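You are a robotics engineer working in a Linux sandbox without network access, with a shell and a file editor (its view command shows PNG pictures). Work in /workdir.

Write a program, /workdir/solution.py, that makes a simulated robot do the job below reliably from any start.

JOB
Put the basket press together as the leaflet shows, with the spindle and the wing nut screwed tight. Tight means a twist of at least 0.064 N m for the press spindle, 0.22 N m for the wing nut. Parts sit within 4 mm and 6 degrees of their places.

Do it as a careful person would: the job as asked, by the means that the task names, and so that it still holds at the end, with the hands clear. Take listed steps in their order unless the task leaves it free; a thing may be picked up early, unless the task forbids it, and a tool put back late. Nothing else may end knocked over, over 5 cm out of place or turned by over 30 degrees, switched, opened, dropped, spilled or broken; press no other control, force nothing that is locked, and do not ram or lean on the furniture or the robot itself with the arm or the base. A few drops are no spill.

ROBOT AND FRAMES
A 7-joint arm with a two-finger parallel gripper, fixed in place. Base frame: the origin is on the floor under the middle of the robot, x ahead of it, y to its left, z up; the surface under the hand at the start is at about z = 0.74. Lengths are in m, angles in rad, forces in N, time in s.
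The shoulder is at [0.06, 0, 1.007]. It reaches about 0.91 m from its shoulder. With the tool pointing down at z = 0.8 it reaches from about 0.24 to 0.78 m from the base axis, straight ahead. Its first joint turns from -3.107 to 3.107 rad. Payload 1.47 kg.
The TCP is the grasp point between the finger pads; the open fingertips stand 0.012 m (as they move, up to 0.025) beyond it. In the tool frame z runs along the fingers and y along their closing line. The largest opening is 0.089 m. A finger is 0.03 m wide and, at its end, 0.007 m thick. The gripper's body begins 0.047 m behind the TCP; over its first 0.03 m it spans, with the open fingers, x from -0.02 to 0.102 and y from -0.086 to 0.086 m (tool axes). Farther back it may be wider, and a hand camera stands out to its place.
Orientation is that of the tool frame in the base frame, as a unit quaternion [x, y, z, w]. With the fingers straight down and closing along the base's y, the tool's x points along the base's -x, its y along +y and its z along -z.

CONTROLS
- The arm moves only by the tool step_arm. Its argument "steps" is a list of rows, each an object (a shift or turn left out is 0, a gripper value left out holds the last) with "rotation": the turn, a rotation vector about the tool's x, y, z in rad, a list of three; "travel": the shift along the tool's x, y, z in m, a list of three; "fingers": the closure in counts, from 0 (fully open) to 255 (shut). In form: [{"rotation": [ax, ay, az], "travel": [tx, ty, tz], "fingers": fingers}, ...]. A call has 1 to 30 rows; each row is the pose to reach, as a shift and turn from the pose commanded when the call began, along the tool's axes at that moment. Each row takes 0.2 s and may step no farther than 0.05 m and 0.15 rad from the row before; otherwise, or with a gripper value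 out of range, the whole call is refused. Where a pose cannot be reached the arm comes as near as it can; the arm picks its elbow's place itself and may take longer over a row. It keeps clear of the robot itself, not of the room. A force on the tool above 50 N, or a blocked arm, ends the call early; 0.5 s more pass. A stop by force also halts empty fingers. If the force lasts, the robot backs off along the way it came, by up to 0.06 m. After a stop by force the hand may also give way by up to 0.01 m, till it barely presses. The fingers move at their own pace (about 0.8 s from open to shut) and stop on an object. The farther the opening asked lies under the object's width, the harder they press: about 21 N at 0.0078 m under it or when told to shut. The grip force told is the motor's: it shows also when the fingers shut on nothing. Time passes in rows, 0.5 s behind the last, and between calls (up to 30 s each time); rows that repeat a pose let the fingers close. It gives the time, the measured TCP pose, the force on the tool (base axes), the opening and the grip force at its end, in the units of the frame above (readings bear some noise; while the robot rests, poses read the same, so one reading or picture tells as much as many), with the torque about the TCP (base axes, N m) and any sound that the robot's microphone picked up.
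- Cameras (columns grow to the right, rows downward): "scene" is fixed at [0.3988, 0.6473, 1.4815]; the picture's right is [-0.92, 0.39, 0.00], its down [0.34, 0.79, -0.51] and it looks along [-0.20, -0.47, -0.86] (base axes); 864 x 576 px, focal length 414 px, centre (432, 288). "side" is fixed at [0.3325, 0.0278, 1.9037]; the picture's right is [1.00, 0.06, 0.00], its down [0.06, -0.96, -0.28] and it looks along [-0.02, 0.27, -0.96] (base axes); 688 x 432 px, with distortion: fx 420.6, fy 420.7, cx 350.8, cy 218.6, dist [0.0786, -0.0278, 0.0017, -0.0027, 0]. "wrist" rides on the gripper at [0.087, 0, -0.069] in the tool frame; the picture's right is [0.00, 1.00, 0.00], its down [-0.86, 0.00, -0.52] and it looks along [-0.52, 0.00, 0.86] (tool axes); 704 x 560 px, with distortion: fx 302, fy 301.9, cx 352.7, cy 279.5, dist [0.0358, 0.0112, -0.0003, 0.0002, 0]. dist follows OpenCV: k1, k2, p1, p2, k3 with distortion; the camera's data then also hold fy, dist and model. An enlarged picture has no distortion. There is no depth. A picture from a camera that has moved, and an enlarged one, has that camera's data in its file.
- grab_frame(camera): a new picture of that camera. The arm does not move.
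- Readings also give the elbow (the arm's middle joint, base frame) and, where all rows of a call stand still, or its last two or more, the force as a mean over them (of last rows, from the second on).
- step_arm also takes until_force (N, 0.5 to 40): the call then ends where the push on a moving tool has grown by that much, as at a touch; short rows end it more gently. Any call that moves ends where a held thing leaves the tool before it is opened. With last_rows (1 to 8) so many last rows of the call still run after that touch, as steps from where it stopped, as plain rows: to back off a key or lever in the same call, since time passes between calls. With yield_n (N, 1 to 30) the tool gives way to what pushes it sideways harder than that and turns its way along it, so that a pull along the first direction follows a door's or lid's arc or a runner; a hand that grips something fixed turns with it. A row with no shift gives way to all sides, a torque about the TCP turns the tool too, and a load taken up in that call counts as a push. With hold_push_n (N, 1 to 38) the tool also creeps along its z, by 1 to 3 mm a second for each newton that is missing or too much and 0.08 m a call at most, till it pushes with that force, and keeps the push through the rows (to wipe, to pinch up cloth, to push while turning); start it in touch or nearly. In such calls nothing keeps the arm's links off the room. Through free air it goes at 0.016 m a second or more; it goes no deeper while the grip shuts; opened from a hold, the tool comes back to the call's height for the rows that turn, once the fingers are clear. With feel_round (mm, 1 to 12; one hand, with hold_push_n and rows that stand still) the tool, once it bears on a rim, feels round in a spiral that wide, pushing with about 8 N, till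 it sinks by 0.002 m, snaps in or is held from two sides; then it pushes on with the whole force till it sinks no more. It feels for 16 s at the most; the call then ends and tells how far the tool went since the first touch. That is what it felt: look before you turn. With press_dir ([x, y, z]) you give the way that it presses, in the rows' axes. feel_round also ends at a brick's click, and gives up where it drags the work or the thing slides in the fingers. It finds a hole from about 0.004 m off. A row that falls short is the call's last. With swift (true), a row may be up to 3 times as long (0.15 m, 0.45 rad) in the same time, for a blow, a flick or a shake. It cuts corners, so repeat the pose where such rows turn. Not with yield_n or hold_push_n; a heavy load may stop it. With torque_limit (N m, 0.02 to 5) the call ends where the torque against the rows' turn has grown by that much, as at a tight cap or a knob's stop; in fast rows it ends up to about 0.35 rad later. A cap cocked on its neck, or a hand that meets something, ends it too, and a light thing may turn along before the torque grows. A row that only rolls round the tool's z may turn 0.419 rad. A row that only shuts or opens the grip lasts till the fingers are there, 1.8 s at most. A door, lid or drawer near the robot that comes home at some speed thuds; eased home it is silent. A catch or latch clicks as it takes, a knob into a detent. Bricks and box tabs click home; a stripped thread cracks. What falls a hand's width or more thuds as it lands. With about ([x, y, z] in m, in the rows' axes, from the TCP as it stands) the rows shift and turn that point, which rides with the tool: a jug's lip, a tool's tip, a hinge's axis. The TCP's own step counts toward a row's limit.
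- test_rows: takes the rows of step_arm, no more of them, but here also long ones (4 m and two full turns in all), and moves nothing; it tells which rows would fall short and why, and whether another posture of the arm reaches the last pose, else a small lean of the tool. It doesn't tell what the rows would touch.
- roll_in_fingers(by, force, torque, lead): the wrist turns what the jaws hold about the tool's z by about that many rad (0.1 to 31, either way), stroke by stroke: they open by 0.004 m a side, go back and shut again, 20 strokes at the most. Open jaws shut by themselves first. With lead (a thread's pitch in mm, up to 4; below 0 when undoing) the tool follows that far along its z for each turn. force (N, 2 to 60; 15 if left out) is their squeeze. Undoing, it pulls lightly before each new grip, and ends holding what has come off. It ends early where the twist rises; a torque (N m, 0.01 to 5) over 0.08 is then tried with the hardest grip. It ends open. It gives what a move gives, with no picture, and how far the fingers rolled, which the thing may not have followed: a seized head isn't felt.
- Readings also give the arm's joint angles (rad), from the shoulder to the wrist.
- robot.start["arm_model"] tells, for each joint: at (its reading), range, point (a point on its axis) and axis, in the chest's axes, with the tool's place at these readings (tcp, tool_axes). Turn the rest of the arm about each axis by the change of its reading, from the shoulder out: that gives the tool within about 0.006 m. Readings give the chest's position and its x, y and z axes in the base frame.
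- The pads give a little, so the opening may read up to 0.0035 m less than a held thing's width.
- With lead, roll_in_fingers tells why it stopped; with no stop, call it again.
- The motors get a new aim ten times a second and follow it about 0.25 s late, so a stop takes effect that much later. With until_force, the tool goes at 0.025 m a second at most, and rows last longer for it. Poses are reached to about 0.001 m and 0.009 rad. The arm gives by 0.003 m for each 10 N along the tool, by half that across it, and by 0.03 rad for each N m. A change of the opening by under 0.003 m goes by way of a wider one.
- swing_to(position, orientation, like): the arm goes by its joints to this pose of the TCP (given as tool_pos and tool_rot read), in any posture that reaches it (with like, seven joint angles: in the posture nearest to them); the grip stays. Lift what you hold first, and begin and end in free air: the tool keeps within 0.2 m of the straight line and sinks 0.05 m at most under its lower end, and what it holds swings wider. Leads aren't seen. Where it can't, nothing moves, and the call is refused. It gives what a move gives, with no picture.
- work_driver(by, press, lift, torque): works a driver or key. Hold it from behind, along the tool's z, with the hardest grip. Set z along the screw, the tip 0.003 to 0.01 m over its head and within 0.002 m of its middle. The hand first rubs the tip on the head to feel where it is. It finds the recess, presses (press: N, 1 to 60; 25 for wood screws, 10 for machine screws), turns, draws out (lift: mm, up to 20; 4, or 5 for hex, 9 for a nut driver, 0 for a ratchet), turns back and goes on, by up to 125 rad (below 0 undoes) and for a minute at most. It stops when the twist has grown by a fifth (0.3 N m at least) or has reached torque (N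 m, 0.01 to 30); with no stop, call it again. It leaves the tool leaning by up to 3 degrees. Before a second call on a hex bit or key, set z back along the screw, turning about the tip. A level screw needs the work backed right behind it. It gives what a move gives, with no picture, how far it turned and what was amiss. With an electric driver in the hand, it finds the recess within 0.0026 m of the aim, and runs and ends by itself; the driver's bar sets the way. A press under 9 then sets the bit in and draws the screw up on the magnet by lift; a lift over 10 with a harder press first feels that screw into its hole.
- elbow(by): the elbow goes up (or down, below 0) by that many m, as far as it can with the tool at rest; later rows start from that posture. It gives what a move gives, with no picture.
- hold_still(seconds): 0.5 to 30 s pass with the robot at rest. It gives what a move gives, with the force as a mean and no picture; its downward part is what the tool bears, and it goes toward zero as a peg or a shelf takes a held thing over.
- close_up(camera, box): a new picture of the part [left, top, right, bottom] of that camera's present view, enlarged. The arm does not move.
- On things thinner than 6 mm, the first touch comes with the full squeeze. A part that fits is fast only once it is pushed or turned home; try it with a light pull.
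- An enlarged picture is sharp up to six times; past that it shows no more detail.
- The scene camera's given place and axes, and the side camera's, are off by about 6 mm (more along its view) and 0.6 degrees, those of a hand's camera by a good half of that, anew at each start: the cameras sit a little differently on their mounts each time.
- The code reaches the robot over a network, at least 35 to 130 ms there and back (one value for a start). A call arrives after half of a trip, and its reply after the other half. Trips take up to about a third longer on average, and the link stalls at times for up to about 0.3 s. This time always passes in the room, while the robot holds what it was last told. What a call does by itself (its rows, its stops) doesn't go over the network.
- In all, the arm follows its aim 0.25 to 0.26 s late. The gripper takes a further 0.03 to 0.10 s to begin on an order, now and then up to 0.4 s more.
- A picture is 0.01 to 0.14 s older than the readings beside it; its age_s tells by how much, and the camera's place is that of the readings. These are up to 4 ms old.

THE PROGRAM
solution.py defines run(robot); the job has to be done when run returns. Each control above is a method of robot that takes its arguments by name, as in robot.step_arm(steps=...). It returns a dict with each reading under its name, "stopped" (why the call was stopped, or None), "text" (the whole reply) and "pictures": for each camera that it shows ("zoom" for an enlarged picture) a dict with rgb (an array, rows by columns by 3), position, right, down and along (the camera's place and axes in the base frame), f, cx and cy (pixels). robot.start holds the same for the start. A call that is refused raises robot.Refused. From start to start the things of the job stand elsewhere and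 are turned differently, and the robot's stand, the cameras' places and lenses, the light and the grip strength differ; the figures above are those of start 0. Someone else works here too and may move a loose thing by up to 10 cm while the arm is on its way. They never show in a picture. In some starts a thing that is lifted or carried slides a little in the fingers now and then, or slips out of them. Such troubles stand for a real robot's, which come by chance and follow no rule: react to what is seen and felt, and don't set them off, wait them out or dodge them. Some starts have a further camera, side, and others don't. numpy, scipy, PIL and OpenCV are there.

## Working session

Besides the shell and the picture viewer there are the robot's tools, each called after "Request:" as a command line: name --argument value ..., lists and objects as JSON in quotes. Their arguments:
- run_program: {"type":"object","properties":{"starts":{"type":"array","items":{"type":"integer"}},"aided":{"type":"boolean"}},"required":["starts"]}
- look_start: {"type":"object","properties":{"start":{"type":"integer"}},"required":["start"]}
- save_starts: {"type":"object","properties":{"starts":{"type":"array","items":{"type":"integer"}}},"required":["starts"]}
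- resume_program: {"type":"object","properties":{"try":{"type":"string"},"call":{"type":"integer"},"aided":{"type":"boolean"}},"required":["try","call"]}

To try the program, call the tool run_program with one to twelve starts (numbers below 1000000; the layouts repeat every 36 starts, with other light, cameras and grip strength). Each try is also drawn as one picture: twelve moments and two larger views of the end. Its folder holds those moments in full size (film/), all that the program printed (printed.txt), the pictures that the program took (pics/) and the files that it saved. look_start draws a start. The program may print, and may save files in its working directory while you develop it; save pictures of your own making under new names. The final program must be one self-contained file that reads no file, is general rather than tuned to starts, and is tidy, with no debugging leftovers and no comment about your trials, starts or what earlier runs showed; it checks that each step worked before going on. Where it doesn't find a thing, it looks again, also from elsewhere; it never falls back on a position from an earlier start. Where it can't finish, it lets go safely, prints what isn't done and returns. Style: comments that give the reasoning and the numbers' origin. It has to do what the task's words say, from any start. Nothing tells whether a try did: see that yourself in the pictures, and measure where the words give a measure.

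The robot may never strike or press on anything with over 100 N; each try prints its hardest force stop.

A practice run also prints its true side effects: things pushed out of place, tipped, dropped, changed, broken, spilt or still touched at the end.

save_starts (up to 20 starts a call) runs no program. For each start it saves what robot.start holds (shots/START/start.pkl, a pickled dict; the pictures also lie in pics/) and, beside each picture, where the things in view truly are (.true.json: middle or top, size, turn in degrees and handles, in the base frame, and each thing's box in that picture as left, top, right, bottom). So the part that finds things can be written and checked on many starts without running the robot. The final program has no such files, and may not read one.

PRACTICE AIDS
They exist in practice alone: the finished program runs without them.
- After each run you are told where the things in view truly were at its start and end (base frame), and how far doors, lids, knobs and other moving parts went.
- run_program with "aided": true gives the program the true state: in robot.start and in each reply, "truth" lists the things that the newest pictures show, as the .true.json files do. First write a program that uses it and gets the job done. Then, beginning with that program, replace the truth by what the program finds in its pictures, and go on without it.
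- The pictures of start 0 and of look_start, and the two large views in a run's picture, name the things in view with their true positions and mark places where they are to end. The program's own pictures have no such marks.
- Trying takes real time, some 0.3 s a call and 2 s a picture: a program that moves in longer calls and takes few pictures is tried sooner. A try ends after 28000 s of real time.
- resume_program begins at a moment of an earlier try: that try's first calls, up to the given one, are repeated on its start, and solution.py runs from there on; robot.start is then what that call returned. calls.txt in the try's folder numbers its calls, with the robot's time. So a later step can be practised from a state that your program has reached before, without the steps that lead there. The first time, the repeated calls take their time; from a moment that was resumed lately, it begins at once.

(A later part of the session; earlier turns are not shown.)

```bash
cd /workdir; d=$(ls -d runs/* | tail -1); grep -v ends $d/log.txt | head -40 | cut -c1-180; grep -A12 "take wing nut" $d/log.txt | cut -c1-180
```

```text
[243 456] == mishap q [-1.4 -0.2  2.3  2.   0.2  1.  -1.3]
[250 463] cand 0.11 0.53 0.35 [0.356 0.827] 1.39
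[250 463] cand 0.01 0.55 0.32 [0.301 0.493] -1.73
[252 467] cand 0.01 0.55 0.42 [0.3   0.487] -1.74
[254 471] cand 0.01 0.56 0.44 [0.294 0.486] -1.59
[254 471] cand 0.02 0.20 0.31 [0.42 0.88] 1.96
[260 491] aslant 0.11 0.92 0.26 0.02 [0.275 0.461 0.764] [-11.4  34.3   0. ] 1.45
[260 491] aslant 0.11 0.92 0.32 0.01 [0.282 0.497 0.76 ] [-14.3  -5.4  -0. ] 1.48
[260 491] aslant 0.11 0.87 0.29 0.01 [0.283 0.503 0.762] [-14.1  -6.8   0. ] 1.46
[260 491] aslant 0.01 0.87 0.77 0.00 [0.297 0.489 0.751] [ 0.3 12.1  0. ] -1.68
[260 491] aslant 0.01 0.85 0.58 -0.00 [0.295 0.49  0.751] [-12.2   5.2   0. ] -1.65
[260 491] aslant 0.01 0.66 0.78 0.00 [0.297 0.489 0.751] [ 0.8 12.   0. ] -1.68
[260 491] aslant 0.02 0.96 0.35 -0.02 [0.294 0.497 0.732] [-26.5 -12.3   0. ] 1.41
[260 491] aslant 0.02 0.82 0.38 -0.01 [0.299 0.495 0.741] [ 21.  -13.6  -0. ] 1.60
[260 491] aslant 0.02 0.70 0.26 0.03 [0.315 0.464 0.808] [18.2 14.9 -0. ] 1.56
[260 491] found stave [0.297 0.489 0.751] -1.68 0.01
[260 491] == step stave 12 q [ 0.3  0.4  0.9  1.7 -0.5  1.2  1.6]
[260 491] take stave [0.297 0.489 0.751] pick [ 0.544  1.12   0.783  0.336 -0.014  0.28  -0.   ] place [ 0.394  1.063  0.808 -0.175  0.    -1.081 -0.   ] rack
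[263 513] track stave 0.86 [-0.245  0.609] 0.00
[268 521] gripped 22.00 [ 0.873 -0.48  -0.183] [-0.5, 0.4, 0.4] 27.90
[269 522] way 0.79 0.85 0.86 0.86 0.86 0.86 0.86
[271 526] in hand stave 0.75 [-0.337 -0.218  0.666] [ 0.048 -0.419  0.005] 22.00
[271 526] track rack 0.97 [0.201 0.046] -0.00
[276 533] lowered True -0.20 [0.744 0.179] [-0.5, -0.1, 0.8]
[279 537] track rack 0.82 [ 0.457 -0.391] 0.00
[279 537] measure stave 0.74 [ 0.218 -0.057 -0.99 ] [-0.154  0.087 -0.167]
[279 537] == step stave 12 q [ 1.5  0.  -0.1  3.1  0.5 -1.1 -0. ]
[279 537] take stave [0.268 0.364 0.746] pick [0.419 1.051 0.84  1.407 0.    0.    0.   ] place [ 0.485  0.625  0.879  1.303  0.     0.    -0.   ] pan
[281 542] swing from [ 1.518  0.038 -0.14   3.074  0.499 -1.063 -0.007] [ 1.67  -0.597 -0.073  2.314  2.077 -0.768 -1.876]
[282 546] swung to [ 1.075  0.216 -0.019  1.089  0.007  1.836 -0.003] None
[284 550] track rack 0.83 [-0.244  0.205] -0.00
[287 556] gripped 12.00 [0.042 0.304 0.409] [-0.4, 0.3, 0.7] 28.00
[288 558] way 0.87 0.90 0.97 1.02 1.02
[290 560] in hand stave 0.77 [-0.376  0.066 -0.154] [ 0.002 -0.112 -0.034] 12.00
[290 560] track pan 0.64 [-0.524  0.418] 0.00
[295 571] lowered True 1.95 [ 0.34  -0.212] [-0.5, 0.0, 0.6]
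[298 574] track pan 0.69 [-0.055 -0.279] -0.00
[298 574] measure stave 0.69 [-0.119 -0.132 -0.092] [ 0.293  0.1   -0.042]
[298 574] == step the hoop q [ 0.8  0.1 -0.2  2.   0.   1.1 -1.3]
[298 574] take hoop [0.321 0.575 0.74 ] pick [ 0.606  1.278  0.767 -1.351  0.     0.     0.   ] place [ 0.527  0.754  0.906 -1.443  0.     0.     0.   ] pan
[430 870] take wing nut [0.598 0.012 0.74 ] pick [ 0.538  0.022  0.777 -1.406  0.     0.    -0.   ] place [ 0.545  0.595  0.987  0.026  0.     0.    -0.   ] pan
[433 877] track wing nut 0.85 [0.088 0.018] 0.00
[438 884] gripped 30.00 [-0.319 -0.013 -0.317] [1.0, -0.2, 0.0] 28.40
[439 885] way 0.79 0.84 0.84 0.91 0.98 1.04 1.04
[441 889] in hand wing nut 0.79 [-0.613 -0.243  0.335] [-0.069  0.557  0.017] 30.00
[441 889] track pan 0.59 [-0.127 -0.155] -0.00
[446 896] lowered True 8.71 [1.35 0.16] [-1.1, -0.4, -0.4]
[447 896] in hand wing nut 0.84 [ 0.476 -0.012 -0.246] [-0.016 -1.626  0.043] 30.00
[448 898] pushed None 0.47 [-0.434 -0.678] [-3.8, -0.4, 0.5]
[449 898] in hand wing nut 0.83 [-0.089 -0.019 -0.207] [-0.121  1.037 -0.049] 30.00
[452 902] track pan 0.62 [ 0.318 -0.266] -0.00
[452 902] measure wing nut 0.86 [-0.069 -0.212 -0.135] [ 0.371 -0.64  -0.309]
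[452 902] == step tightening the wing nut q [ 0.3  0.3  0.3  1.5 -0.1  1.4  0. ]
```

```bash
cd /workdir; ls; ls dev dev/src; wc -l dev/src/*.py; ls runs | tail -20
```

```text
dev
pics
runs
shots
solution.py
start0
dev:
a.jpg
b.jpg
base0.py
build.py
c.jpg
cal23.pkl
d.jpg
d1.py
devtail.py
e.jpg
e1.py
e2.py
e3.py
e4.py
e5.py
e6.py
ed.py
fit0.py
h.py
held.pkl
held_res.pkl
io0.py
kin0.py
last.sh
lastpics.py
leaf.png
lib.py
m_pan.py
m_rest.py
m_scene0.jpg
m_scene1.jpg
m_scene2.jpg
m_scene3.jpg
m_side0.jpg
m_side1.jpg
m_side2.jpg
m_side3.jpg
m_st.py
mont.py
pics.py
seated.pkl
show.py
slides.py
src
src_v1
src_v2
src_v3
src_v4
src_v5
src_v6
stats.py
t1.py
t10.py
t11.py
t12.py
t13.py
t14.py
t15.py
t16.py
t17.py
t18.py
t19.py
t2.py
t20.py
t21.py
t22.py
t23.py
t24.py
t25.py
t26.py
t27.py
t28.py
t29.py
t3.py
t30.py
t31.py
t32.py
t33.py
t34.py
t35.py
t36.py
t37.py
t38.py
t4.py
t5.py
t6.py
t7.py
t8.py
t9.py
top23.jpg
top29.jpg
truth.py
x1.py
x2.py
x3.py
x4.py
x5.py
x6.py
x7.py

dev/src:
10_geometry.py
20_parts.py
30_vision.py
40_bench.py
50_arm.py
60_plan.py
70_job.py
80_press.py
   187 dev/src/10_geometry.py
   265 dev/src/20_parts.py
   266 dev/src/30_vision.py
   265 dev/src/40_bench.py
   150 dev/src/50_arm.py
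   226 dev/src/60_plan.py
   373 dev/src/70_job.py
   255 dev/src/80_press.py
  1987 total
025_start71
025_start8
026_start108
026_start110
026_start113
026_start115
026_start119
026_start121
026_start122
026_start125
026_start126
026_start129
026_start133
026_start138
027_start138
028_start138
029_start138
030_start138
031_start19
032_start119
```

```bash
cd /workdir/dev; cat src/10_geometry.py src/20_parts.py
```

```text
import collections
import contextlib
import copy
import functools
import itertools

import cv2
import numpy as np
from scipy.ndimage import distance_transform_edt, gaussian_filter1d, map_coordinates
from scipy.optimize import least_squares
from scipy.spatial.transform import Rotation

PI = np.pi
UP = np.array([0.0, 0.0, 1.0])


# ---------------------------------------------------------------------------
# Poses (4 x 4 matrices) and solids
# ---------------------------------------------------------------------------

def turn(axis, angle):
    """Rotation matrix about the x (0), y (1) or z (2) axis."""
    return Rotation.from_rotvec(np.eye(3)[axis] * angle).as_matrix()


def pose(p=(0, 0, 0), R=np.eye(3)):
    T = np.eye(4)
    T[:3, :3], T[:3, 3] = R, p
    return T


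def upright(p, yaw=0.0):
    return pose(p, turn(2, yaw))


def spin(angle):
    return upright((0, 0, 0), angle)


def shifted(T, by):
    return pose(T[:3, 3] + by, T[:3, :3])


def at_height(T, z):
    return shifted(T, (z - T[2, 3]) * UP)


def inverse(T):
    return pose(-T[:3, :3].T @ T[:3, 3], T[:3, :3].T)


def apply(T, points):
    return np.asarray(points) @ T[:3, :3].T + T[:3, 3]


def rotvec(R):
    return Rotation.from_matrix(R[:3, :3]).as_rotvec()


def yaw_of(T):
    return np.arctan2(T[1, 0] - T[0, 1], T[0, 0] + T[1, 1])


def lean_of(T):
    return np.arccos(np.clip(T[2, 2], -1, 1))


def wrap(angle, period=2 * PI):
    return (angle + period / 2) % period - period / 2


def level(angle):
    """Level unit vector with this heading."""
    return np.array([np.cos(angle), np.sin(angle), 0.0])


def length(v):
    return np.linalg.norm(v, axis=-1)


def apart(A, B):
    """Level distance between two poses."""
    return length(A[:2, 3] - B[:2, 3])


def close(A, B, shift, angle):
    """Whether two poses differ by less than this shift and this angle."""
    return length(A[:3, 3] - B[:3, 3]) < shift and length(rotvec(inverse(A) @ B)) < angle


def ramp(x, low, high):
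    return np.clip((x - low) / (high - low), 0, 1)


CUBE = np.array(list(itertools.product((-1, 1), repeat=3)))
DRUM = np.array([level(k * PI / 8) + z * UP for k in range(16) for z in (-1, 1)])


class Solids:
    """A set of boxes and tubes, for clearances and for what hides what.

    Each has a pose, three half sizes and, for a tube, the radius of the middle of its wall (below 0
    for a box); the first half size of a tube is half its wall. skin holds points on the surfaces.
    """

    def __init__(self, poses=(), halves=(), radii=(), skin=()):
        self.poses, self.halves = np.reshape(poses, (-1, 4, 4)), np.reshape(halves, (-1, 3))
        self.radii, self.skin = np.reshape(radii, -1), np.reshape(skin, (-1, 3))

    def __add__(self, other):
        return joined([self, other])

    def at(self, T):
        return Solids(T @ self.poses, self.halves, self.radii, apply(T, self.skin))

    def near(self, points, within):
        """Those solids that may come within this distance of the points."""
        centres = self.poses[:, :3, 3]
        sizes = self.halves + np.maximum(self.radii, 0)[:, None] * [1, 1, 0]
        reach = np.einsum('nij,nj->ni', abs(self.poses[:, :3, :3]), sizes) + within
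        keep = ((centres + reach > points.min(0)) & (centres - reach < points.max(0))).all(1)
        return Solids(self.poses[keep], self.halves[keep], self.radii[keep])

    def distance(self, points):
        """Distance of each point from the nearest solid, below 0 inside one."""
        local = self.poses[:, :3, :3].transpose(0, 2, 1) @ (points.T - self.poses[:, :3, 3:])
        tubes = self.radii >= 0
        local[tubes, 0] = np.sqrt(local[tubes, 0] ** 2 + local[tubes, 1] ** 2) - self.radii[tubes, None]
        local[tubes, 1] = 0
        out = abs(local) - self.halves[..., None]
        return (np.sqrt((np.maximum(out, 0) ** 2).sum(1)) + np.minimum(out.max(1), 0)).min(0, initial=1)

    def gap(self, other, most=0.03):
        """The least distance from another set, or most if it is more."""
        for one, points in ((self, other.skin), (other, self.skin)):
            if len(one.skin):
                points = points[((points > one.skin.min(0) - most) & (points < one.skin.max(0) + most)).all(1)]
                if len(points):
                    most = min(most, one.near(points, most).distance(points).min())
        return most

    def hide(self, points, eye):
        """Which of the points can't be seen from eye: each ray is walked in steps that skip no solid."""
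        solids = self.near(np.vstack([points, eye]), 0)
        ways = length(eye - points)
        rays = (eye - points) / ways[:, None]
        gone = np.full(len(points), 0.002)
        hidden = np.zeros(len(points), bool)
        for _ in range(40):
            live = ~hidden & (gone < ways)
            gap = solids.distance(points[live] + gone[live, None] * rays[live])
            hidden[live] = gap < -0.0002
            gone[live] += np.maximum(gap, 0.0015)
        return hidden

    def corners(self):
        """For each solid, the points that span its hull."""
        for T, half, radius in zip(self.poses, self.halves, self.radii):
            yield apply(T, CUBE * half if radius < 0 else DRUM * [radius + half[0], radius + half[0], half[2]])


def joined(sets):
    sets = [Solids(), *sets]
    return Solids(*(np.concatenate([getattr(one, name) for one in sets])
                    for name in ('poses', 'halves', 'radii', 'skin')))


def spaced(low, high, pitch=0.012):
    return np.linspace(low, high, int(np.ceil((high - low) / pitch)) + 1)


def spans(ranges):
    """Rows of a lower and an upper bound; a single number stands for minus and plus that."""
    return np.array([(-one, one) if np.isscalar(one) else sorted(one) for one in ranges])


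def box(xs, ys, zs):
    bounds = spans([xs, ys, zs])
    grid = np.array(list(itertools.product(*(spaced(*pair) for pair in bounds))))
    return Solids(pose(bounds.mean(1)), np.ptp(bounds, axis=1) / 2, -1, grid[(grid[..., None] == bounds).any((1, 2))])


def tube(radius, bottom, top, bore=0.0):
    wall = (radius - bore) / 2 if bore else radius
    skin = [r * level(angle) + z * UP for r in spaced(bore, radius) for z in spaced(bottom, top)
            if r == radius or z in (bottom, top) for angle in np.linspace(0, 2 * PI, int(r * 600) + 6)]
    return Solids(pose((bottom + top) / 2 * UP), (wall, wall, (top - bottom) / 2), radius - wall, skin)


# ---------------------------------------------------------------------------
# The kit. Sizes were measured in enlarged pictures; each part's origin is the middle of its
# underside, with z up as the leaflet shows it.
# ---------------------------------------------------------------------------

TABLE = 0.74                       # as the task gives it; the calibration corrects what is seen of it
FLOOR = 0.045                      # of the pan, above the table
SOCKET_RING, SOCKET_TOP = 0.062, 0.067
STAVE_SHOULDER, STAVE_TOP = 0.094, 0.110
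RACK_FLOOR, RACK_TOP = 0.006, 0.028
RACK_HOLES = [(0.046 * (i - 2.5), y) for i in range(6) for y in (-0.032, 0.032)]
STAND_FLOOR, STAND_TOP = 0.004, 0.040
SPINDLE_LENGTH, TAPER, CHAMFER = 0.196, 0.006, 0.003      # it is tapered at its top, chamfered at its foot
BORE = 0.0088                      # radius of the holes that go over the spindle, under their chamfers
ROUNDED = 0.0007                   # by so much a rounded corner shifts the edge that one sees
PITCH = 0.003                      # of the spindle's thread
SPINDLE_LOOSE, SPINDLE_HOME = 0.0403, 0.0293       # the height of its foot in the pan, set in and screwed down
NUT_LOOSE = 0.2103                 # the height of the wing nut where the thread begins
SURE = 0.5                         # a part's edges find a support of 0.6 to 0.9 where it is, up to 0.45 in clutter


def circle(radius, z, ridge=False):
    """Samples of an edge: a row for each, with its place, its direction and whether it is a bright line."""
    angles = np.linspace(0, 2 * PI, int(np.clip(radius * 1500, 20, 100)), endpoint=False)
    c, s, one = np.cos(angles), np.sin(angles), np.ones_like(angles)
    return np.c_[radius * c, radius * s, z * one, -s, c, 0 * one, ridge * one]


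def line(*corners, pitch=0.004, ridge=False):
    """Samples of the straight edges from corner to corner."""
    rows = []
    for a, b in zip(np.array(corners[:-1], float), np.array(corners[1:], float)):
        count = max(2, int(length(b - a) / pitch))
        for share in np.arange(1, count + 1) / (count + 1):
            rows.append(np.r_[a + share * (b - a), (b - a) / length(b - a), ridge])
    return np.array(rows)


def frame(x, y, z, **how):
    return line((-x, -y, z), (x, -y, z), (x, y, z), (-x, y, z), (-x, -y, z), **how)


def posts(x, y, bottom, top, **how):
    return np.vstack([line((i, j, bottom), (i, j, top), **how) for i in (-x, x) for j in (-y, y)])


def moved(edges, T):
    return np.c_[apply(T, edges[:, :3]), edges[:, 3:6] @ T[:3, :3].T, edges[:, 6]]


def both_ways(edges):
    return np.vstack([edges, moved(edges, spin(PI))])


class Shape:
    """A part's solids and edges, and how to spot it: by its colour at the height of its main face.

    flanks are round walls (radius and height of the lower rim, then of the upper), whose outline depends
    on the view; period is the turn after which the part looks the same (0: it is round); blur is what it
    takes to make its outline smooth; sure is the support above which it is taken to be there.
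    """

    def __init__(self, solids, edges, colour, face, flanks=(), period=0.0, blur=0.0005, sure=SURE):
        self.solids, self.edges, self.flanks, self.period = solids, np.vstack(edges), flanks, period
        self.colour, self.face, self.blur, self.sure = colour, face, blur, sure
        self.radius, self.height = length(solids.skin[:, :2]).max(), solids.skin[:, 2].max()
        self.outline = Solids(solids.poses, solids.halves + UP, solids.radii)      # as it is seen from above, at z = 0
        self.standing, self.rest = self, np.eye(4)

    def edges_from(self, eye):
        edges = [self.edges]
        for lower, bottom, upper, top in self.flanks:
            at_eye = lower + (upper - lower) * (eye[2] - bottom) / (top - bottom)
            if abs(at_eye) < length(eye[:2]):
                for angle in np.arctan2(eye[1], eye[0]) + np.arccos(at_eye / length(eye[:2])) * np.array([1, -1]):
                    edges.append(line(lower * level(angle) + bottom * UP, upper * level(angle) + top * UP,
                                      pitch=0.004 if lower == upper else 0.001))
        return np.vstack(edges)


class Fallen(Shape):
    """A long part that lies along x with its foot ahead, turned by roll about its length.

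    rest is the frame of the standing part in this one.
    """

    def __init__(self, standing, roll, width, height, colour, **more):
        rest = pose((standing.height / 2, 0, height / 2), turn(1, -PI / 2) @ turn(2, roll))
        super().__init__(standing.solids.at(rest), [moved(standing.edges, rest)], colour, height, period=PI, **more)
        self.outline = self.solids.at(pose(-height / 2 * UP))
        self.standing, self.rest, self.width = standing, rest, width

    def edges_from(self, eye):
        return moved(self.standing.edges_from(apply(inverse(self.rest), eye)), self.rest)


def socket_pose(k):
    """Of a stave in socket k, in the pan's frame, whose x points along the spout."""
    return spin(k * PI / 6) @ upright((SOCKET_RING, 0, FLOOR), PI / 2)


def ring_shape(radius, height, colour):
    return Shape(tube(radius, 0, height),
                 [circle(radius, height - ROUNDED), circle(radius, ROUNDED), circle(BORE, height - 0.0018)],
                 colour, height, [(radius, 0, radius, height)])


PAN = Shape(
    tube(0.098, 0, FLOOR - 0.002) + tube(0.1, 0.04, 0.059, bore=0.0958) + box((0.1, 0.124), 0.012, (0, 0.056))
    + tube(0.0708, 0.04, SOCKET_TOP - 0.001, bore=0.0535)
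    + joined(box((0.085, 0.106), 0.012, (0, 0.02)).at(spin(foot)) for foot in (PI / 3, PI, -PI / 3)),
    [circle(0.1, 0.059), circle(0.0958, 0.059), circle(0.0083, FLOOR - 0.001)]
    + [moved(frame(0.0132, 0.0082, SOCKET_TOP - FLOOR, pitch=0.006, ridge=True), socket_pose(k)) for k in range(12)],
    'red', 0.055, period=2 * PI)
DISC = Shape(
    tube(0.0505, 0, 0.003) + tube(0.014, 0, 0.024),
    [circle(0.0505, 0), circle(0.0505, 0.003), circle(0.014, 0.024 - ROUNDED), circle(BORE, 0.022)],
    'bright', 0.003, [(0.014, 0.003, 0.014, 0.024)])
FOLLOWER = Shape(
    tube(0.054, 0, 0.016) + tube(0.021, 0, 0.074),
    [circle(0.054, 0.016), circle(0.054, ROUNDED), circle(0.021, 0.074 - ROUNDED), circle(BORE, 0.072)],
    'wood', 0.016, [(0.021, 0.016, 0.021, 0.074)])
BLOCK = ring_shape(0.026, 0.022, 'brown')
WASHER = ring_shape(0.0188, 0.012, 'yellow')
HOOP = Shape(
    tube(0.069, 0, 0.015, bore=0.066) + box((0.069, 0.098), 0.007, (0.002, 0.013))
    + box((-0.098, -0.069), 0.007, (0.002, 0.013)),
    [circle(radius, z) for radius in (0.066, 0.069) for z in (0, 0.015)]
    + [both_ways(line((0.07, -0.007, z), (0.098, -0.007, z), (0.098, 0.007, z), (0.07, 0.007, z), pitch=0.003))
       for z in (0.002, 0.013)],
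    'dark', 0.008, period=PI)
WING = [(0.015, 0.024), (0.032, 0.04), (0.044, 0.04), (0.044, 0.028)]       # a wing's back, from the hub outward
NUT = Shape(
    tube(0.015, 0, 0.026) + box(0.03, 0.004, (0.008, 0.024)) + box((0.032, 0.044), 0.004, (0.026, 0.04))
    + box((-0.044, -0.032), 0.004, (0.026, 0.04)),
    [circle(0.015, 0.026 - ROUNDED), circle(0.0084, 0.026), circle(0.015, ROUNDED)]
    + [both_ways(line(*[(x, y, z) for x, z in WING], pitch=0.003)) for y in (-0.004, 0.004)]
    + [both_ways(line((0.044, -0.004, 0.04), (0.044, 0.004, 0.04), pitch=0.002))],
    'red', 0.028, [(0.015, 0, 0.015, 0.026)], period=PI)
STAVE = Shape(      # the foot is chamfered for 3 mm, the tenon for its last 6 mm
    box(0.011, 0.006, (0.003, STAVE_SHOULDER)) + box(0.011, 0.0025, (STAVE_SHOULDER, 0.104))
    + box(0.009, 0.001, (0, STAVE_TOP)),
    [posts(0.011, 0.006, 0.003, STAVE_SHOULDER, pitch=0.006), frame(0.011, 0.006, 0.003, pitch=0.002),
     frame(0.011, 0.006, STAVE_SHOULDER, pitch=0.003), frame(0.009, 0.001, STAVE_TOP, pitch=0.004)]
    + [line((0.011 * i, 0.0025 * j, STAVE_SHOULDER), (0.011 * i, 0.0025 * j, 0.104), (0.009 * i, 0.001 * j, STAVE_TOP),
            pitch=0.002) for i in (-1, 1) for j in (-1, 1)],
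    'brown', STAVE_SHOULDER, period=PI)
RACK = Shape(
    box(0.143, 0.055, (0, RACK_TOP)),
    [frame(0.143, 0.055, z, pitch=0.008) for z in (0, RACK_TOP)]
    + [moved(frame(0.012, 0.007, RACK_TOP, pitch=0.006), pose((*hole, 0))) for hole in RACK_HOLES],
    'wood', RACK_TOP, period=PI)
STAND = Shape(
    box(0.04, 0.04, (0, STAND_TOP)),
    [frame(0.04, 0.04, 0), frame(0.04, 0.04, STAND_TOP), posts(0.04, 0.04, 0, STAND_TOP)],
    'wood', STAND_TOP, period=PI / 2)
SPINDLE = Shape(
    tube(0.0079, CHAMFER, SPINDLE_LENGTH - TAPER) + tube(0.0045, 0, SPINDLE_LENGTH),
    [circle(0.0049, SPINDLE_LENGTH), circle(0.0049, 0), circle(0.0079, CHAMFER)], 'bright', SPINDLE_LENGTH,
    [(0.0079, CHAMFER, 0.0079, SPINDLE_LENGTH - TAPER), (0.0079, SPINDLE_LENGTH - TAPER, 0.0049, SPINDLE_LENGTH)])
# Grey on grey, the outline of the spindle is faint when it lies on the table.
FALLEN_SPINDLE = Fallen(SPINDLE, 0, 0.016, 0.016, 'rough', blur=2 / 3 * PITCH, sure=0.85 * SURE)
FALLEN = [Fallen(STAVE, PI / 2, 0.022, 0.012, 'brown'), Fallen(STAVE, 0, 0.012, 0.022, 'brown'), FALLEN_SPINDLE]


def spindle_end(taper):
    """The outline of the last 9 mm of the fallen spindle, with the end's face at the origin and facing x."""
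    side = [(0, 0.0049, 0), *((-back, radius, 0) for back, radius
                              in zip(np.arange(taper, 0.0091, PITCH / 2), itertools.cycle((0.0079, 0.0067))))]
    return line(*(np.array(side[::-1]) * [1, -1, 1]), *side, pitch=0.0005)


# ---------------------------------------------------------------------------
# The hand and the arm
# ---------------------------------------------------------------------------

SHOULDER = np.array([0.06, 0.0, 1.007])
OPEN = 0.089
PINCH = 0.003      # the pads press hardest so far behind the fingertips: about this point a held part swings
FLIP = np.diag([1.0, -1.0, -1.0])
# The wrist camera in the tool frame, as the task gives it: its axes are right, down and along.
MOUNT = pose((0.0867, 0, -0.0693), np.array([[0, 1, 0], [-0.8556, 0, -0.5176], [-0.5176, 0, 0.8556]]).T)
PICTURE, FOCUS = (704, 560), 302
# From arm_model: the wrist's centre lies so far behind the TCP and so far aside; the two links' lengths.
WRIST_BACK, WRIST_ASIDE, UPPER_ARM, FOREARM = 0.247, 0.076, 0.298, 0.351


def fingertip(width):
    """How far the fingertips stand beyond the TCP: they ride on links of 55 mm (12 mm open, 25 mm shut)."""
    return np.sqrt(0.055 ** 2 - (0.0355 - (OPEN - width) / 2) ** 2) - 0.030


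# A finger from its tip on back, in stretches: half its breadth, its thickness, and where the stretch begins and ends.
PADS = ((0.015, 0.007, 0, 0.02), (0.015, 0.013, 0.02, 0.038))
LINKS = ((0.018, 0.034, 0.038, 0.07),)                     # with room to spare
LINKS_AS_SEEN = ((0.015, 0.013, 0.038, 0.048), (0.014, 0.018, 0.048, 0.054), (0.014, 0.026, 0.054, 0.06),
                 (0.014, 0.042, 0.06, 0.075))


@functools.lru_cache(None)
def finger_solids(width, links=LINKS):
    """Both fingers in the tool frame."""
    tip = fingertip(width)
    return joined(box(half, (side * width / 2, side * (width / 2 + thick)), (tip - front, tip - back))
                  for side in (-1, 1) for half, thick, front, back in PADS + links)


PALM_AS_SEEN = box((-0.02, 0.021), 0.06, (-0.044, -0.09))
# The palm, the camera with its bracket, the gripper's body with the housing on its back, and the wrist.
HAND = (box((-0.02, 0.04), 0.06, (-0.047, -0.09)) + box((0.04, 0.108), 0.05, (-0.047, -0.105))
        + box((-0.065, 0.045), 0.055, (-0.09, -0.15)) + tube(0.05, -0.29, -0.15))


def hand_pose(p, yaw, tilt=0.0):
    """Fingers down, the camera on the side that yaw points to; a tilt swings the fingertips that way."""
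    return pose(p, turn(2, yaw) @ FLIP @ turn(1, tilt))


def polar(p):
    """Distance and heading of a point from the arm's first axis."""
    return length(p[:2] - SHOULDER[:2]), np.arctan2(p[1] - SHOULDER[1], p[0] - SHOULDER[0])


def cartesian(distance, heading, z):
    return SHOULDER * [1, 1, 0] + distance * level(heading) + z * UP


def wrist_of(T):
    behind = T[:3, 3] - WRIST_BACK * T[:3, 2]
    out = behind - SHOULDER
    out -= (out @ T[:3, 2]) * T[:3, 2]
    return behind - WRIST_ASIDE * out / length(out)


def slack(T):
    """How much farther the arm could stretch at this pose."""
    return UPPER_ARM + FOREARM - length(wrist_of(T) - SHOULDER)


def forearm_line(T):
    """Points along the forearm, with the elbow up."""
    wrist = wrist_of(T)
    span = min(length(wrist - SHOULDER), UPPER_ARM + FOREARM - 1e-6)
    along = (wrist - SHOULDER) / length(wrist - SHOULDER)
    across = UP - along[2] * along
    ahead = (span ** 2 + UPPER_ARM ** 2 - FOREARM ** 2) / (2 * span)
    elbow = SHOULDER + ahead * along + np.sqrt(max(0, UPPER_ARM ** 2 - ahead ** 2)) * across / length(across)
    return np.linspace(wrist, elbow, 12)


def roll_of(T):
    """How far the hand is turned against the arm, anticlockwise from above; 0 with the camera outward."""
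    return wrap(yaw_of(T[:3, :3] @ FLIP) - polar(T[:3, 3])[1])


def to_joint_like(T):
    """A pose as distance, heading, height, roll and lean: straight lines in these suit the arm."""
    (distance, heading), roll = polar(T[:3, 3]), roll_of(T)
    return np.r_[distance, heading, T[2, 3], roll, rotvec(turn(2, -heading - roll) @ T[:3, :3] @ FLIP)]


def from_joint_like(c):
    return pose(cartesian(*c[:3]), turn(2, c[1] + c[3]) @ Rotation.from_rotvec(c[4:]).as_matrix() @ FLIP)
```

```bash
cd /workdir/dev; cat src/30_vision.py
```

```text
# ---------------------------------------------------------------------------
# Seeing: colours say roughly where a part is, its edges say exactly
# ---------------------------------------------------------------------------

FAINT = 0.012      # the weakest edge that counts, in log brightness a pixel: some three times the grain


class View:
    """A picture of the wrist camera. error (shift, turn) is how the camera really sits on its mount."""

    def __init__(self, picture, width, error):
        axes = np.array([picture['right'], picture['down'], picture['along']]).T
        self.told = pose(picture['position'], Rotation.from_matrix(axes).as_matrix())
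        self.tool = self.told @ inverse(MOUNT)
        self.pinch = apply(self.tool, (fingertip(width) - PINCH) * UP)
        self.f = picture['f']
        self.centre = np.array([picture['cx'], picture['cy']]) - 0.5
        self.size = np.array(picture['rgb'].shape[1::-1])
        self.hand = (finger_solids(round(width, 3), LINKS_AS_SEEN) + PALM_AS_SEEN).at(self.tool)
        # Logarithms make the light's strength and cast mere offsets; the 10 calms the grain in dark places.
        self.rgb = cv2.GaussianBlur(picture['rgb'].astype('f4'), (0, 0), 0.8) + 10
        red, green, blue = np.log(self.rgb).transpose(2, 0, 1)
        self.image = np.dstack([(red + green + blue) / 3, red - green, green - blue])
        self.slopes, self.colours = {}, None
        self.correct(error)

    def correct(self, error):
        self.camera = self.told @ pose(error[:3], Rotation.from_rotvec(error[3:]).as_matrix())
        self.eye = self.camera[:3, 3]

    def pixels(self, points):
        local = (points - self.eye) @ self.camera[:3, :3]
        return local[..., :2] / np.maximum(local[..., 2:], 1e-3) * self.f + self.centre

    def shows(self, pixels):
        return ((pixels > 3) & (pixels < self.size - 4)).all(-1)

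    def scale(self, point):
        """Pixels to the metre at this point."""
        return self.f / max(0.03, (point - self.eye) @ self.camera[:3, 2])

    def normals(self, edges):
        along = self.pixels(edges[..., :3] + 1e-4 * edges[..., 3:6]) - self.pixels(edges[..., :3])
        return along[..., ::-1] * [-1, 1] / (length(along)[..., None] + 1e-12)

    def octave(self, point, blur):
        """The octave of blur that comes nearest to so many metres at this point."""
        return int(np.clip(np.round(np.log2(blur * self.scale(point))), 0, 3))

    def slope(self, octave):
        """The structure tensor (xx, xy, yy) of the picture, blurred by 2 ** octave pixels."""
        if octave not in self.slopes:
            image = cv2.GaussianBlur(self.image, (0, 0), 2.0 ** octave)
            down, right = np.gradient(image * 2.0 ** octave, axis=(0, 1))
            tensor = np.dstack([(right * right).sum(2), (right * down).sum(2), (down * down).sum(2)])
            self.slopes[octave] = cv2.GaussianBlur(tensor, (0, 0), 0.7 * 2.0 ** octave)
        return self.slopes[octave]

    def mask(self, solids, grown):
        """The pixels that these solids cover, and so many more all round."""
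        mask = np.zeros(self.size[::-1], 'u1')
        for corners in solids.corners():
            if ((corners - self.eye) @ self.camera[:3, 2]).min() > 0:
                cv2.fillConvexPoly(mask, cv2.convexHull(np.clip(self.pixels(corners), -1e4, 1e4).astype('i4')), 1)
        return cv2.dilate(mask, np.ones((2 * grown + 1,) * 2)) > 0


def sample(image, pixels):
    """The image at these pixels (an array with one or two leading axes), 0 outside."""
    grid = np.atleast_3d(pixels.astype('f4').T).T if pixels.ndim < 3 else pixels.astype('f4')
    values = cv2.remap(image, np.ascontiguousarray(grid), None, cv2.INTER_LINEAR)
    return values.reshape(pixels.shape[:-1] + image.shape[2:])


def seen_edges(shape, T, view, others):
    """The part's edges (in its own frame) that the view shows when it stands at T."""
    edges = shape.edges_from(apply(inverse(T), view.eye))
    edges = edges[view.shows(view.pixels(apply(T, edges[:, :3])))]
    if not len(edges):
        return edges
    return edges[~(shape.solids.at(T) + others + view.hand).hide(apply(T, edges[:, :3]), view.eye)]


def edges_in(views, shape, T, others):
    """Pairs of a view and the edges that it shows, for the views that show any."""
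    seen = [(view, seen_edges(shape, T, view, others)) for view in views]
    return [(view, edges) for view, edges in seen if len(edges)]


def find_edges(view, edges, within):
    """For each edge sample, the offset (pixels, along its normal) and strength of the picture's edge there."""
    pixels, normals = view.pixels(edges[:, :3]), view.normals(edges)
    steps = np.arange(-within - 3, within + 3.01, 0.5)
    across = pixels[:, None] + steps[:, None] * normals[:, None]
    along = normals[:, None, ::-1] * [-1, 1]
    # Plain values here: on logarithms a blurred edge would seem shifted to its dark side.
    profile = sum(sample(view.rgb, across + k * along) for k in (-1.5, 0, 1.5))
    profile /= profile.mean(1, keepdims=True) + 1e-6
    light = profile.mean(2)
    strength = length(np.gradient(np.dstack([light, 1.5 * np.diff(profile)]), 0.5, axis=1))
    ridge = gaussian_filter1d(light, 1.5, axis=1) - gaussian_filter1d(light, 4, axis=1)
    strength = np.where(edges[:, 6:] > 0, np.maximum(ridge, 0), strength)
    left, middle, right = strength[:, :-2], strength[:, 1:-1], strength[:, 2:]
    steps = steps[1:-1]
    peaks = (middle >= left) & (middle >= right) & (abs(steps) <= within)
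    best = (np.sqrt(middle) * peaks * np.exp(-0.5 * (steps / within) ** 2)).argmax(1)[:, None]
    a, b, c, peak = (np.take_along_axis(x, best, 1)[:, 0] for x in (left, middle, right, peaks))
    offset = steps[best[:, 0]] + 0.5 * np.clip(0.5 * (a - c) / (a - 2 * b + c - 1e-9), -1, 1)
    return pixels + offset[:, None] * normals, normals, b * peak * view.shows(pixels)


def nudged(T, step, frame):
    """T shifted and turned by step: six numbers, along and about the axes of frame."""
    return frame @ pose(step[:3], Rotation.from_rotvec(step[3:6]).as_matrix()) @ inverse(frame) @ T


def agreement(view, edges, shifts, octave):
    """For each shift and edge sample, how well the picture has an edge of that direction there (-1 to 1).

    It saturates, so a faint edge counts nearly as a strong one, and grain or clutter gives 0 on average.
    """
    xx, xy, yy = sample(view.slope(octave), view.pixels(edges[None, :, :3] + shifts[:, None])).transpose(2, 0, 1)
    x, y = view.normals(edges).T
    return (2 * (x * x * xx + 2 * x * y * xy + y * y * yy) - xx - yy) / (xx + yy + (2 * FAINT) ** 2)


def search(shape, T, views, others, ranges, frame=None, step=0.002):
    """Try all poses on a grid within six ranges of T; the one whose edges lie best on the pictures'."""
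    frame = pose(T[:3, 3]) if frame is None else frame
    extent = apply(inverse(frame) @ T, shape.edges[:, :3])
    levers = [1, 1, 1] + [length(np.cross(axis, extent)).max() for axis in np.eye(3)]
    grids = [np.linspace(low, high, 2 * int(np.ceil((high - low) / 2 * lever / step)) + 1)
             for (low, high), lever in zip(spans(ranges), levers)]
    shifts = np.array(list(itertools.product(*grids[:3]))) @ frame[:3, :3].T
    seen = [(view, edges[::1 + len(edges) // 400]) for view, edges in edges_in(views, shape, T, others)]
    best, best_score = T, 0
    for turns in itertools.product(*grids[3:]):
        turned, score = nudged(T, np.r_[0, 0, 0, turns], frame), np.zeros(len(shifts))
        for view, edges in seen:
            score += agreement(view, moved(edges, turned), shifts, view.octave(T[:3, 3], 0.6 * step)).sum(1)
        if score.max() > best_score:
            best, best_score = shifted(turned, shifts[score.argmax()]), score.max()
    return best


def support_of(shape, T, seen):
    """How well the pictures bear out the edges seen of a part at T: 0 for none, 1 for all of them."""
    scores = [agreement(view, moved(edges, T), np.zeros((1, 3)), view.octave(T[:3, 3], shape.blur))[0]
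              for view, edges in seen]
    return sum(score.sum() for score in scores) / max(25, sum(map(len, scores)))


def refine(shape, T, views, others, free, frame=None, within=0.003, error=None):
    """Fit the part's edges to the pictures. free says how far each of the pose's six numbers may well be off.

    Returns the pose and its support. With error (changed in place), the camera's seat on its mount is fitted too.
    """
    frame = pose(T[:3, 3]) if frame is None else frame
    spreads = np.r_[free, [0.005] * 3 + [0.01] * 3] if error is not None else np.array(free, float)
    used = np.flatnonzero(spreads)
    total = np.zeros(len(spreads))

    def misses(step, found):
        if error is not None:
            for view in views:
                view.correct(error + step[6:])
        moved_to = nudged(T, step, frame)
        return np.concatenate([((view.pixels(apply(moved_to, edges[:, :3])) - pixels) * normals).sum(1)
                               for (view, edges), (pixels, normals, _) in zip(seen, found)])

    for share in (1, 0.7, 0.5, 0.35, 0.25, 0.2, 0.2):
        if share in (1, 0.5):
            seen = edges_in(views, shape, T, others)
        if not seen:
            return T, 0.0
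        widths = [max(1.5, share * within * view.scale(T[:3, 3])) for view, _ in seen]
        found = [find_edges(view, moved(edges, T), width) for (view, edges), width in zip(seen, widths)]
        strong = np.concatenate([strength > FAINT for _, _, strength in found])
        width = np.concatenate([np.full(len(edges), w) for (_, edges), w in zip(seen, widths)])
        miss = misses(0 * total, found)
        slopes = np.array([(misses(1e-6 * np.eye(len(total))[i], found) - miss) / 1e-6 for i in used]).T
        prior = np.diag(4 / spreads[used] ** 2)      # neighbouring samples err alike, so each counts for less
        step = np.zeros(len(total))
        for _ in range(5):
            weights = strong / (1 + ((miss + slopes @ step[used]) / (0.35 * width)) ** 2)
            step[used] = -np.linalg.solve(slopes.T @ (slopes * weights[:, None]) + prior,
                                          slopes.T @ (weights * miss) + prior @ total[used])
        T, total = nudged(T, step, frame), total + step
        if error is not None:
            error += step[6:]
    return T, support_of(shape, T, seen)


def likeliest(fits, gain):
    """Of these fits, the likeliest first, a later one is believed only if its support is better by gain."""
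    return fits[np.argmax([support - k * gain for k, (_, support) in enumerate(fits)])]


def colours_of(view, table):
    """How much each pixel looks like each of the kit's colours, from its tint against the table's.

    In log(R/G), log(G/B) from the table's: red paint (0.5 and up, 0.1), brass (0.2, 0.5 and up), oak
    (0.35, 0.4), pale wood (0.19, 0.2), floor and leaflet (0.12, 0.12 at most), steel (0, 0).
    """
    if view.colours is None:
        light, a, b = (view.image - np.r_[0, table].astype('f4')).transpose(2, 0, 1)
        hand = view.mask(view.hand, 4)
        tint = np.maximum(abs(a), abs(b))
        grey = ((tint < 0.04) & ~hand).astype('f4')
        grey *= abs(light - np.median(light[grey > 0] if grey.any() else light)) < 0.3
        span = (view.size // 8 | 1).tolist()
        lighter = light - cv2.blur(light * grey, span) / (cv2.blur(grey, span) + 1e-6)
        red, yellow = ramp(a - b, 0.18, 0.3), ramp(b - a, 0.14, 0.26)
        warm = np.minimum(a, b) * (1 - red) * (1 - yellow)
        # A thread's shading runs both along and across it; a seam's or an edge's only across.
        xx, xy, yy = cv2.GaussianBlur(view.slope(0), (0, 0), 1.5).transpose(2, 0, 1)
        crossed = np.sqrt(np.maximum(xx + yy - np.hypot(xx - yy, 2 * xy), 0) / 2)
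        view.colours = dict(
            seen=~hand, red=red, yellow=yellow, wood=ramp(warm, 0.115, 0.15), brown=ramp(warm, 0.21, 0.27),
            bright=ramp(lighter, 0.06, 0.16) * ramp(-tint, -0.13, -0.09),
            dark=ramp(-lighter, 0.1, 0.4) * ramp(-tint, -0.13, -0.09),
            rough=ramp(crossed, 0.4 * FAINT, 0.9 * FAINT) * ramp(-tint, -0.13, -0.09),
            bare=ramp(-tint, -0.06, -0.04) * (abs(lighter) < 0.25))
        view.colours = {name: (values * ~hand).astype('f4') for name, values in view.colours.items()}
    return view.colours


CELL = 0.003       # of the maps of the table
MAP_X, MAP_Y = np.arange(-0.3, 1.15, CELL), np.arange(-1.0, 1.1, CELL)     # all that the arm could reach in front


def map_of(views, table, colour, z, hiding):
    """The mean of a colour over the views, on the level plane at z, where the hiding solids don't cover it."""
    points = np.dstack(np.meshgrid(MAP_X, MAP_Y, [z], indexing='ij')).reshape(len(MAP_X), len(MAP_Y), 3)
    total, count = 0, 0
    for view in views:
        colours = colours_of(view, table)
        seen = colours['seen'] * ~view.mask(hiding, 3)
        values = sample(np.dstack([colours[colour] * seen, seen]), view.pixels(points))
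        total, count = total + values[..., 0], count + values[..., 1]
    return total / np.maximum(count, 0.5)


def candidates(shape, views, table, hiding, likely, z=TABLE, count=4):
    """Poses at height z at which the part's colour fills its outline and stops there: (score, pose), the best first.

    likely weighs the map's cells.
    """
    colour = map_of(views, table, shape.colour, z + shape.face, hiding)
    steps = np.arange(-int(shape.radius / CELL) - 8, int(shape.radius / CELL) + 9) * CELL
    cells = np.array(list(itertools.product(steps, steps, [0])))
    yaws = np.arange(0, shape.period, max(0.1, 0.008 / shape.radius)) if 0 < shape.period <= PI else [0.0]
    scores = []
    for yaw in yaws:
        gap = shape.outline.at(spin(yaw)).distance(cells).reshape(len(steps), -1)
        inside, around = gap < 0.001, (gap > 0.007) & (gap < 0.02)
        scores.append(cv2.filter2D(colour, -1, inside / inside.sum() - around / around.sum()))
    score, turned = np.max(scores, 0) * likely, np.argmax(scores, 0)
    found = []
    while len(found) < count and score.max() > 0.2:
        i, j = np.unravel_index(score.argmax(), score.shape)
        found.append((score[i, j], upright((MAP_X[i], MAP_Y[j], z), yaws[turned[i, j]])))
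        score[np.hypot(MAP_X[:, None] - MAP_X[i], MAP_Y - MAP_Y[j]) < min(shape.radius + 0.01, 0.07)] = 0
    return found
```

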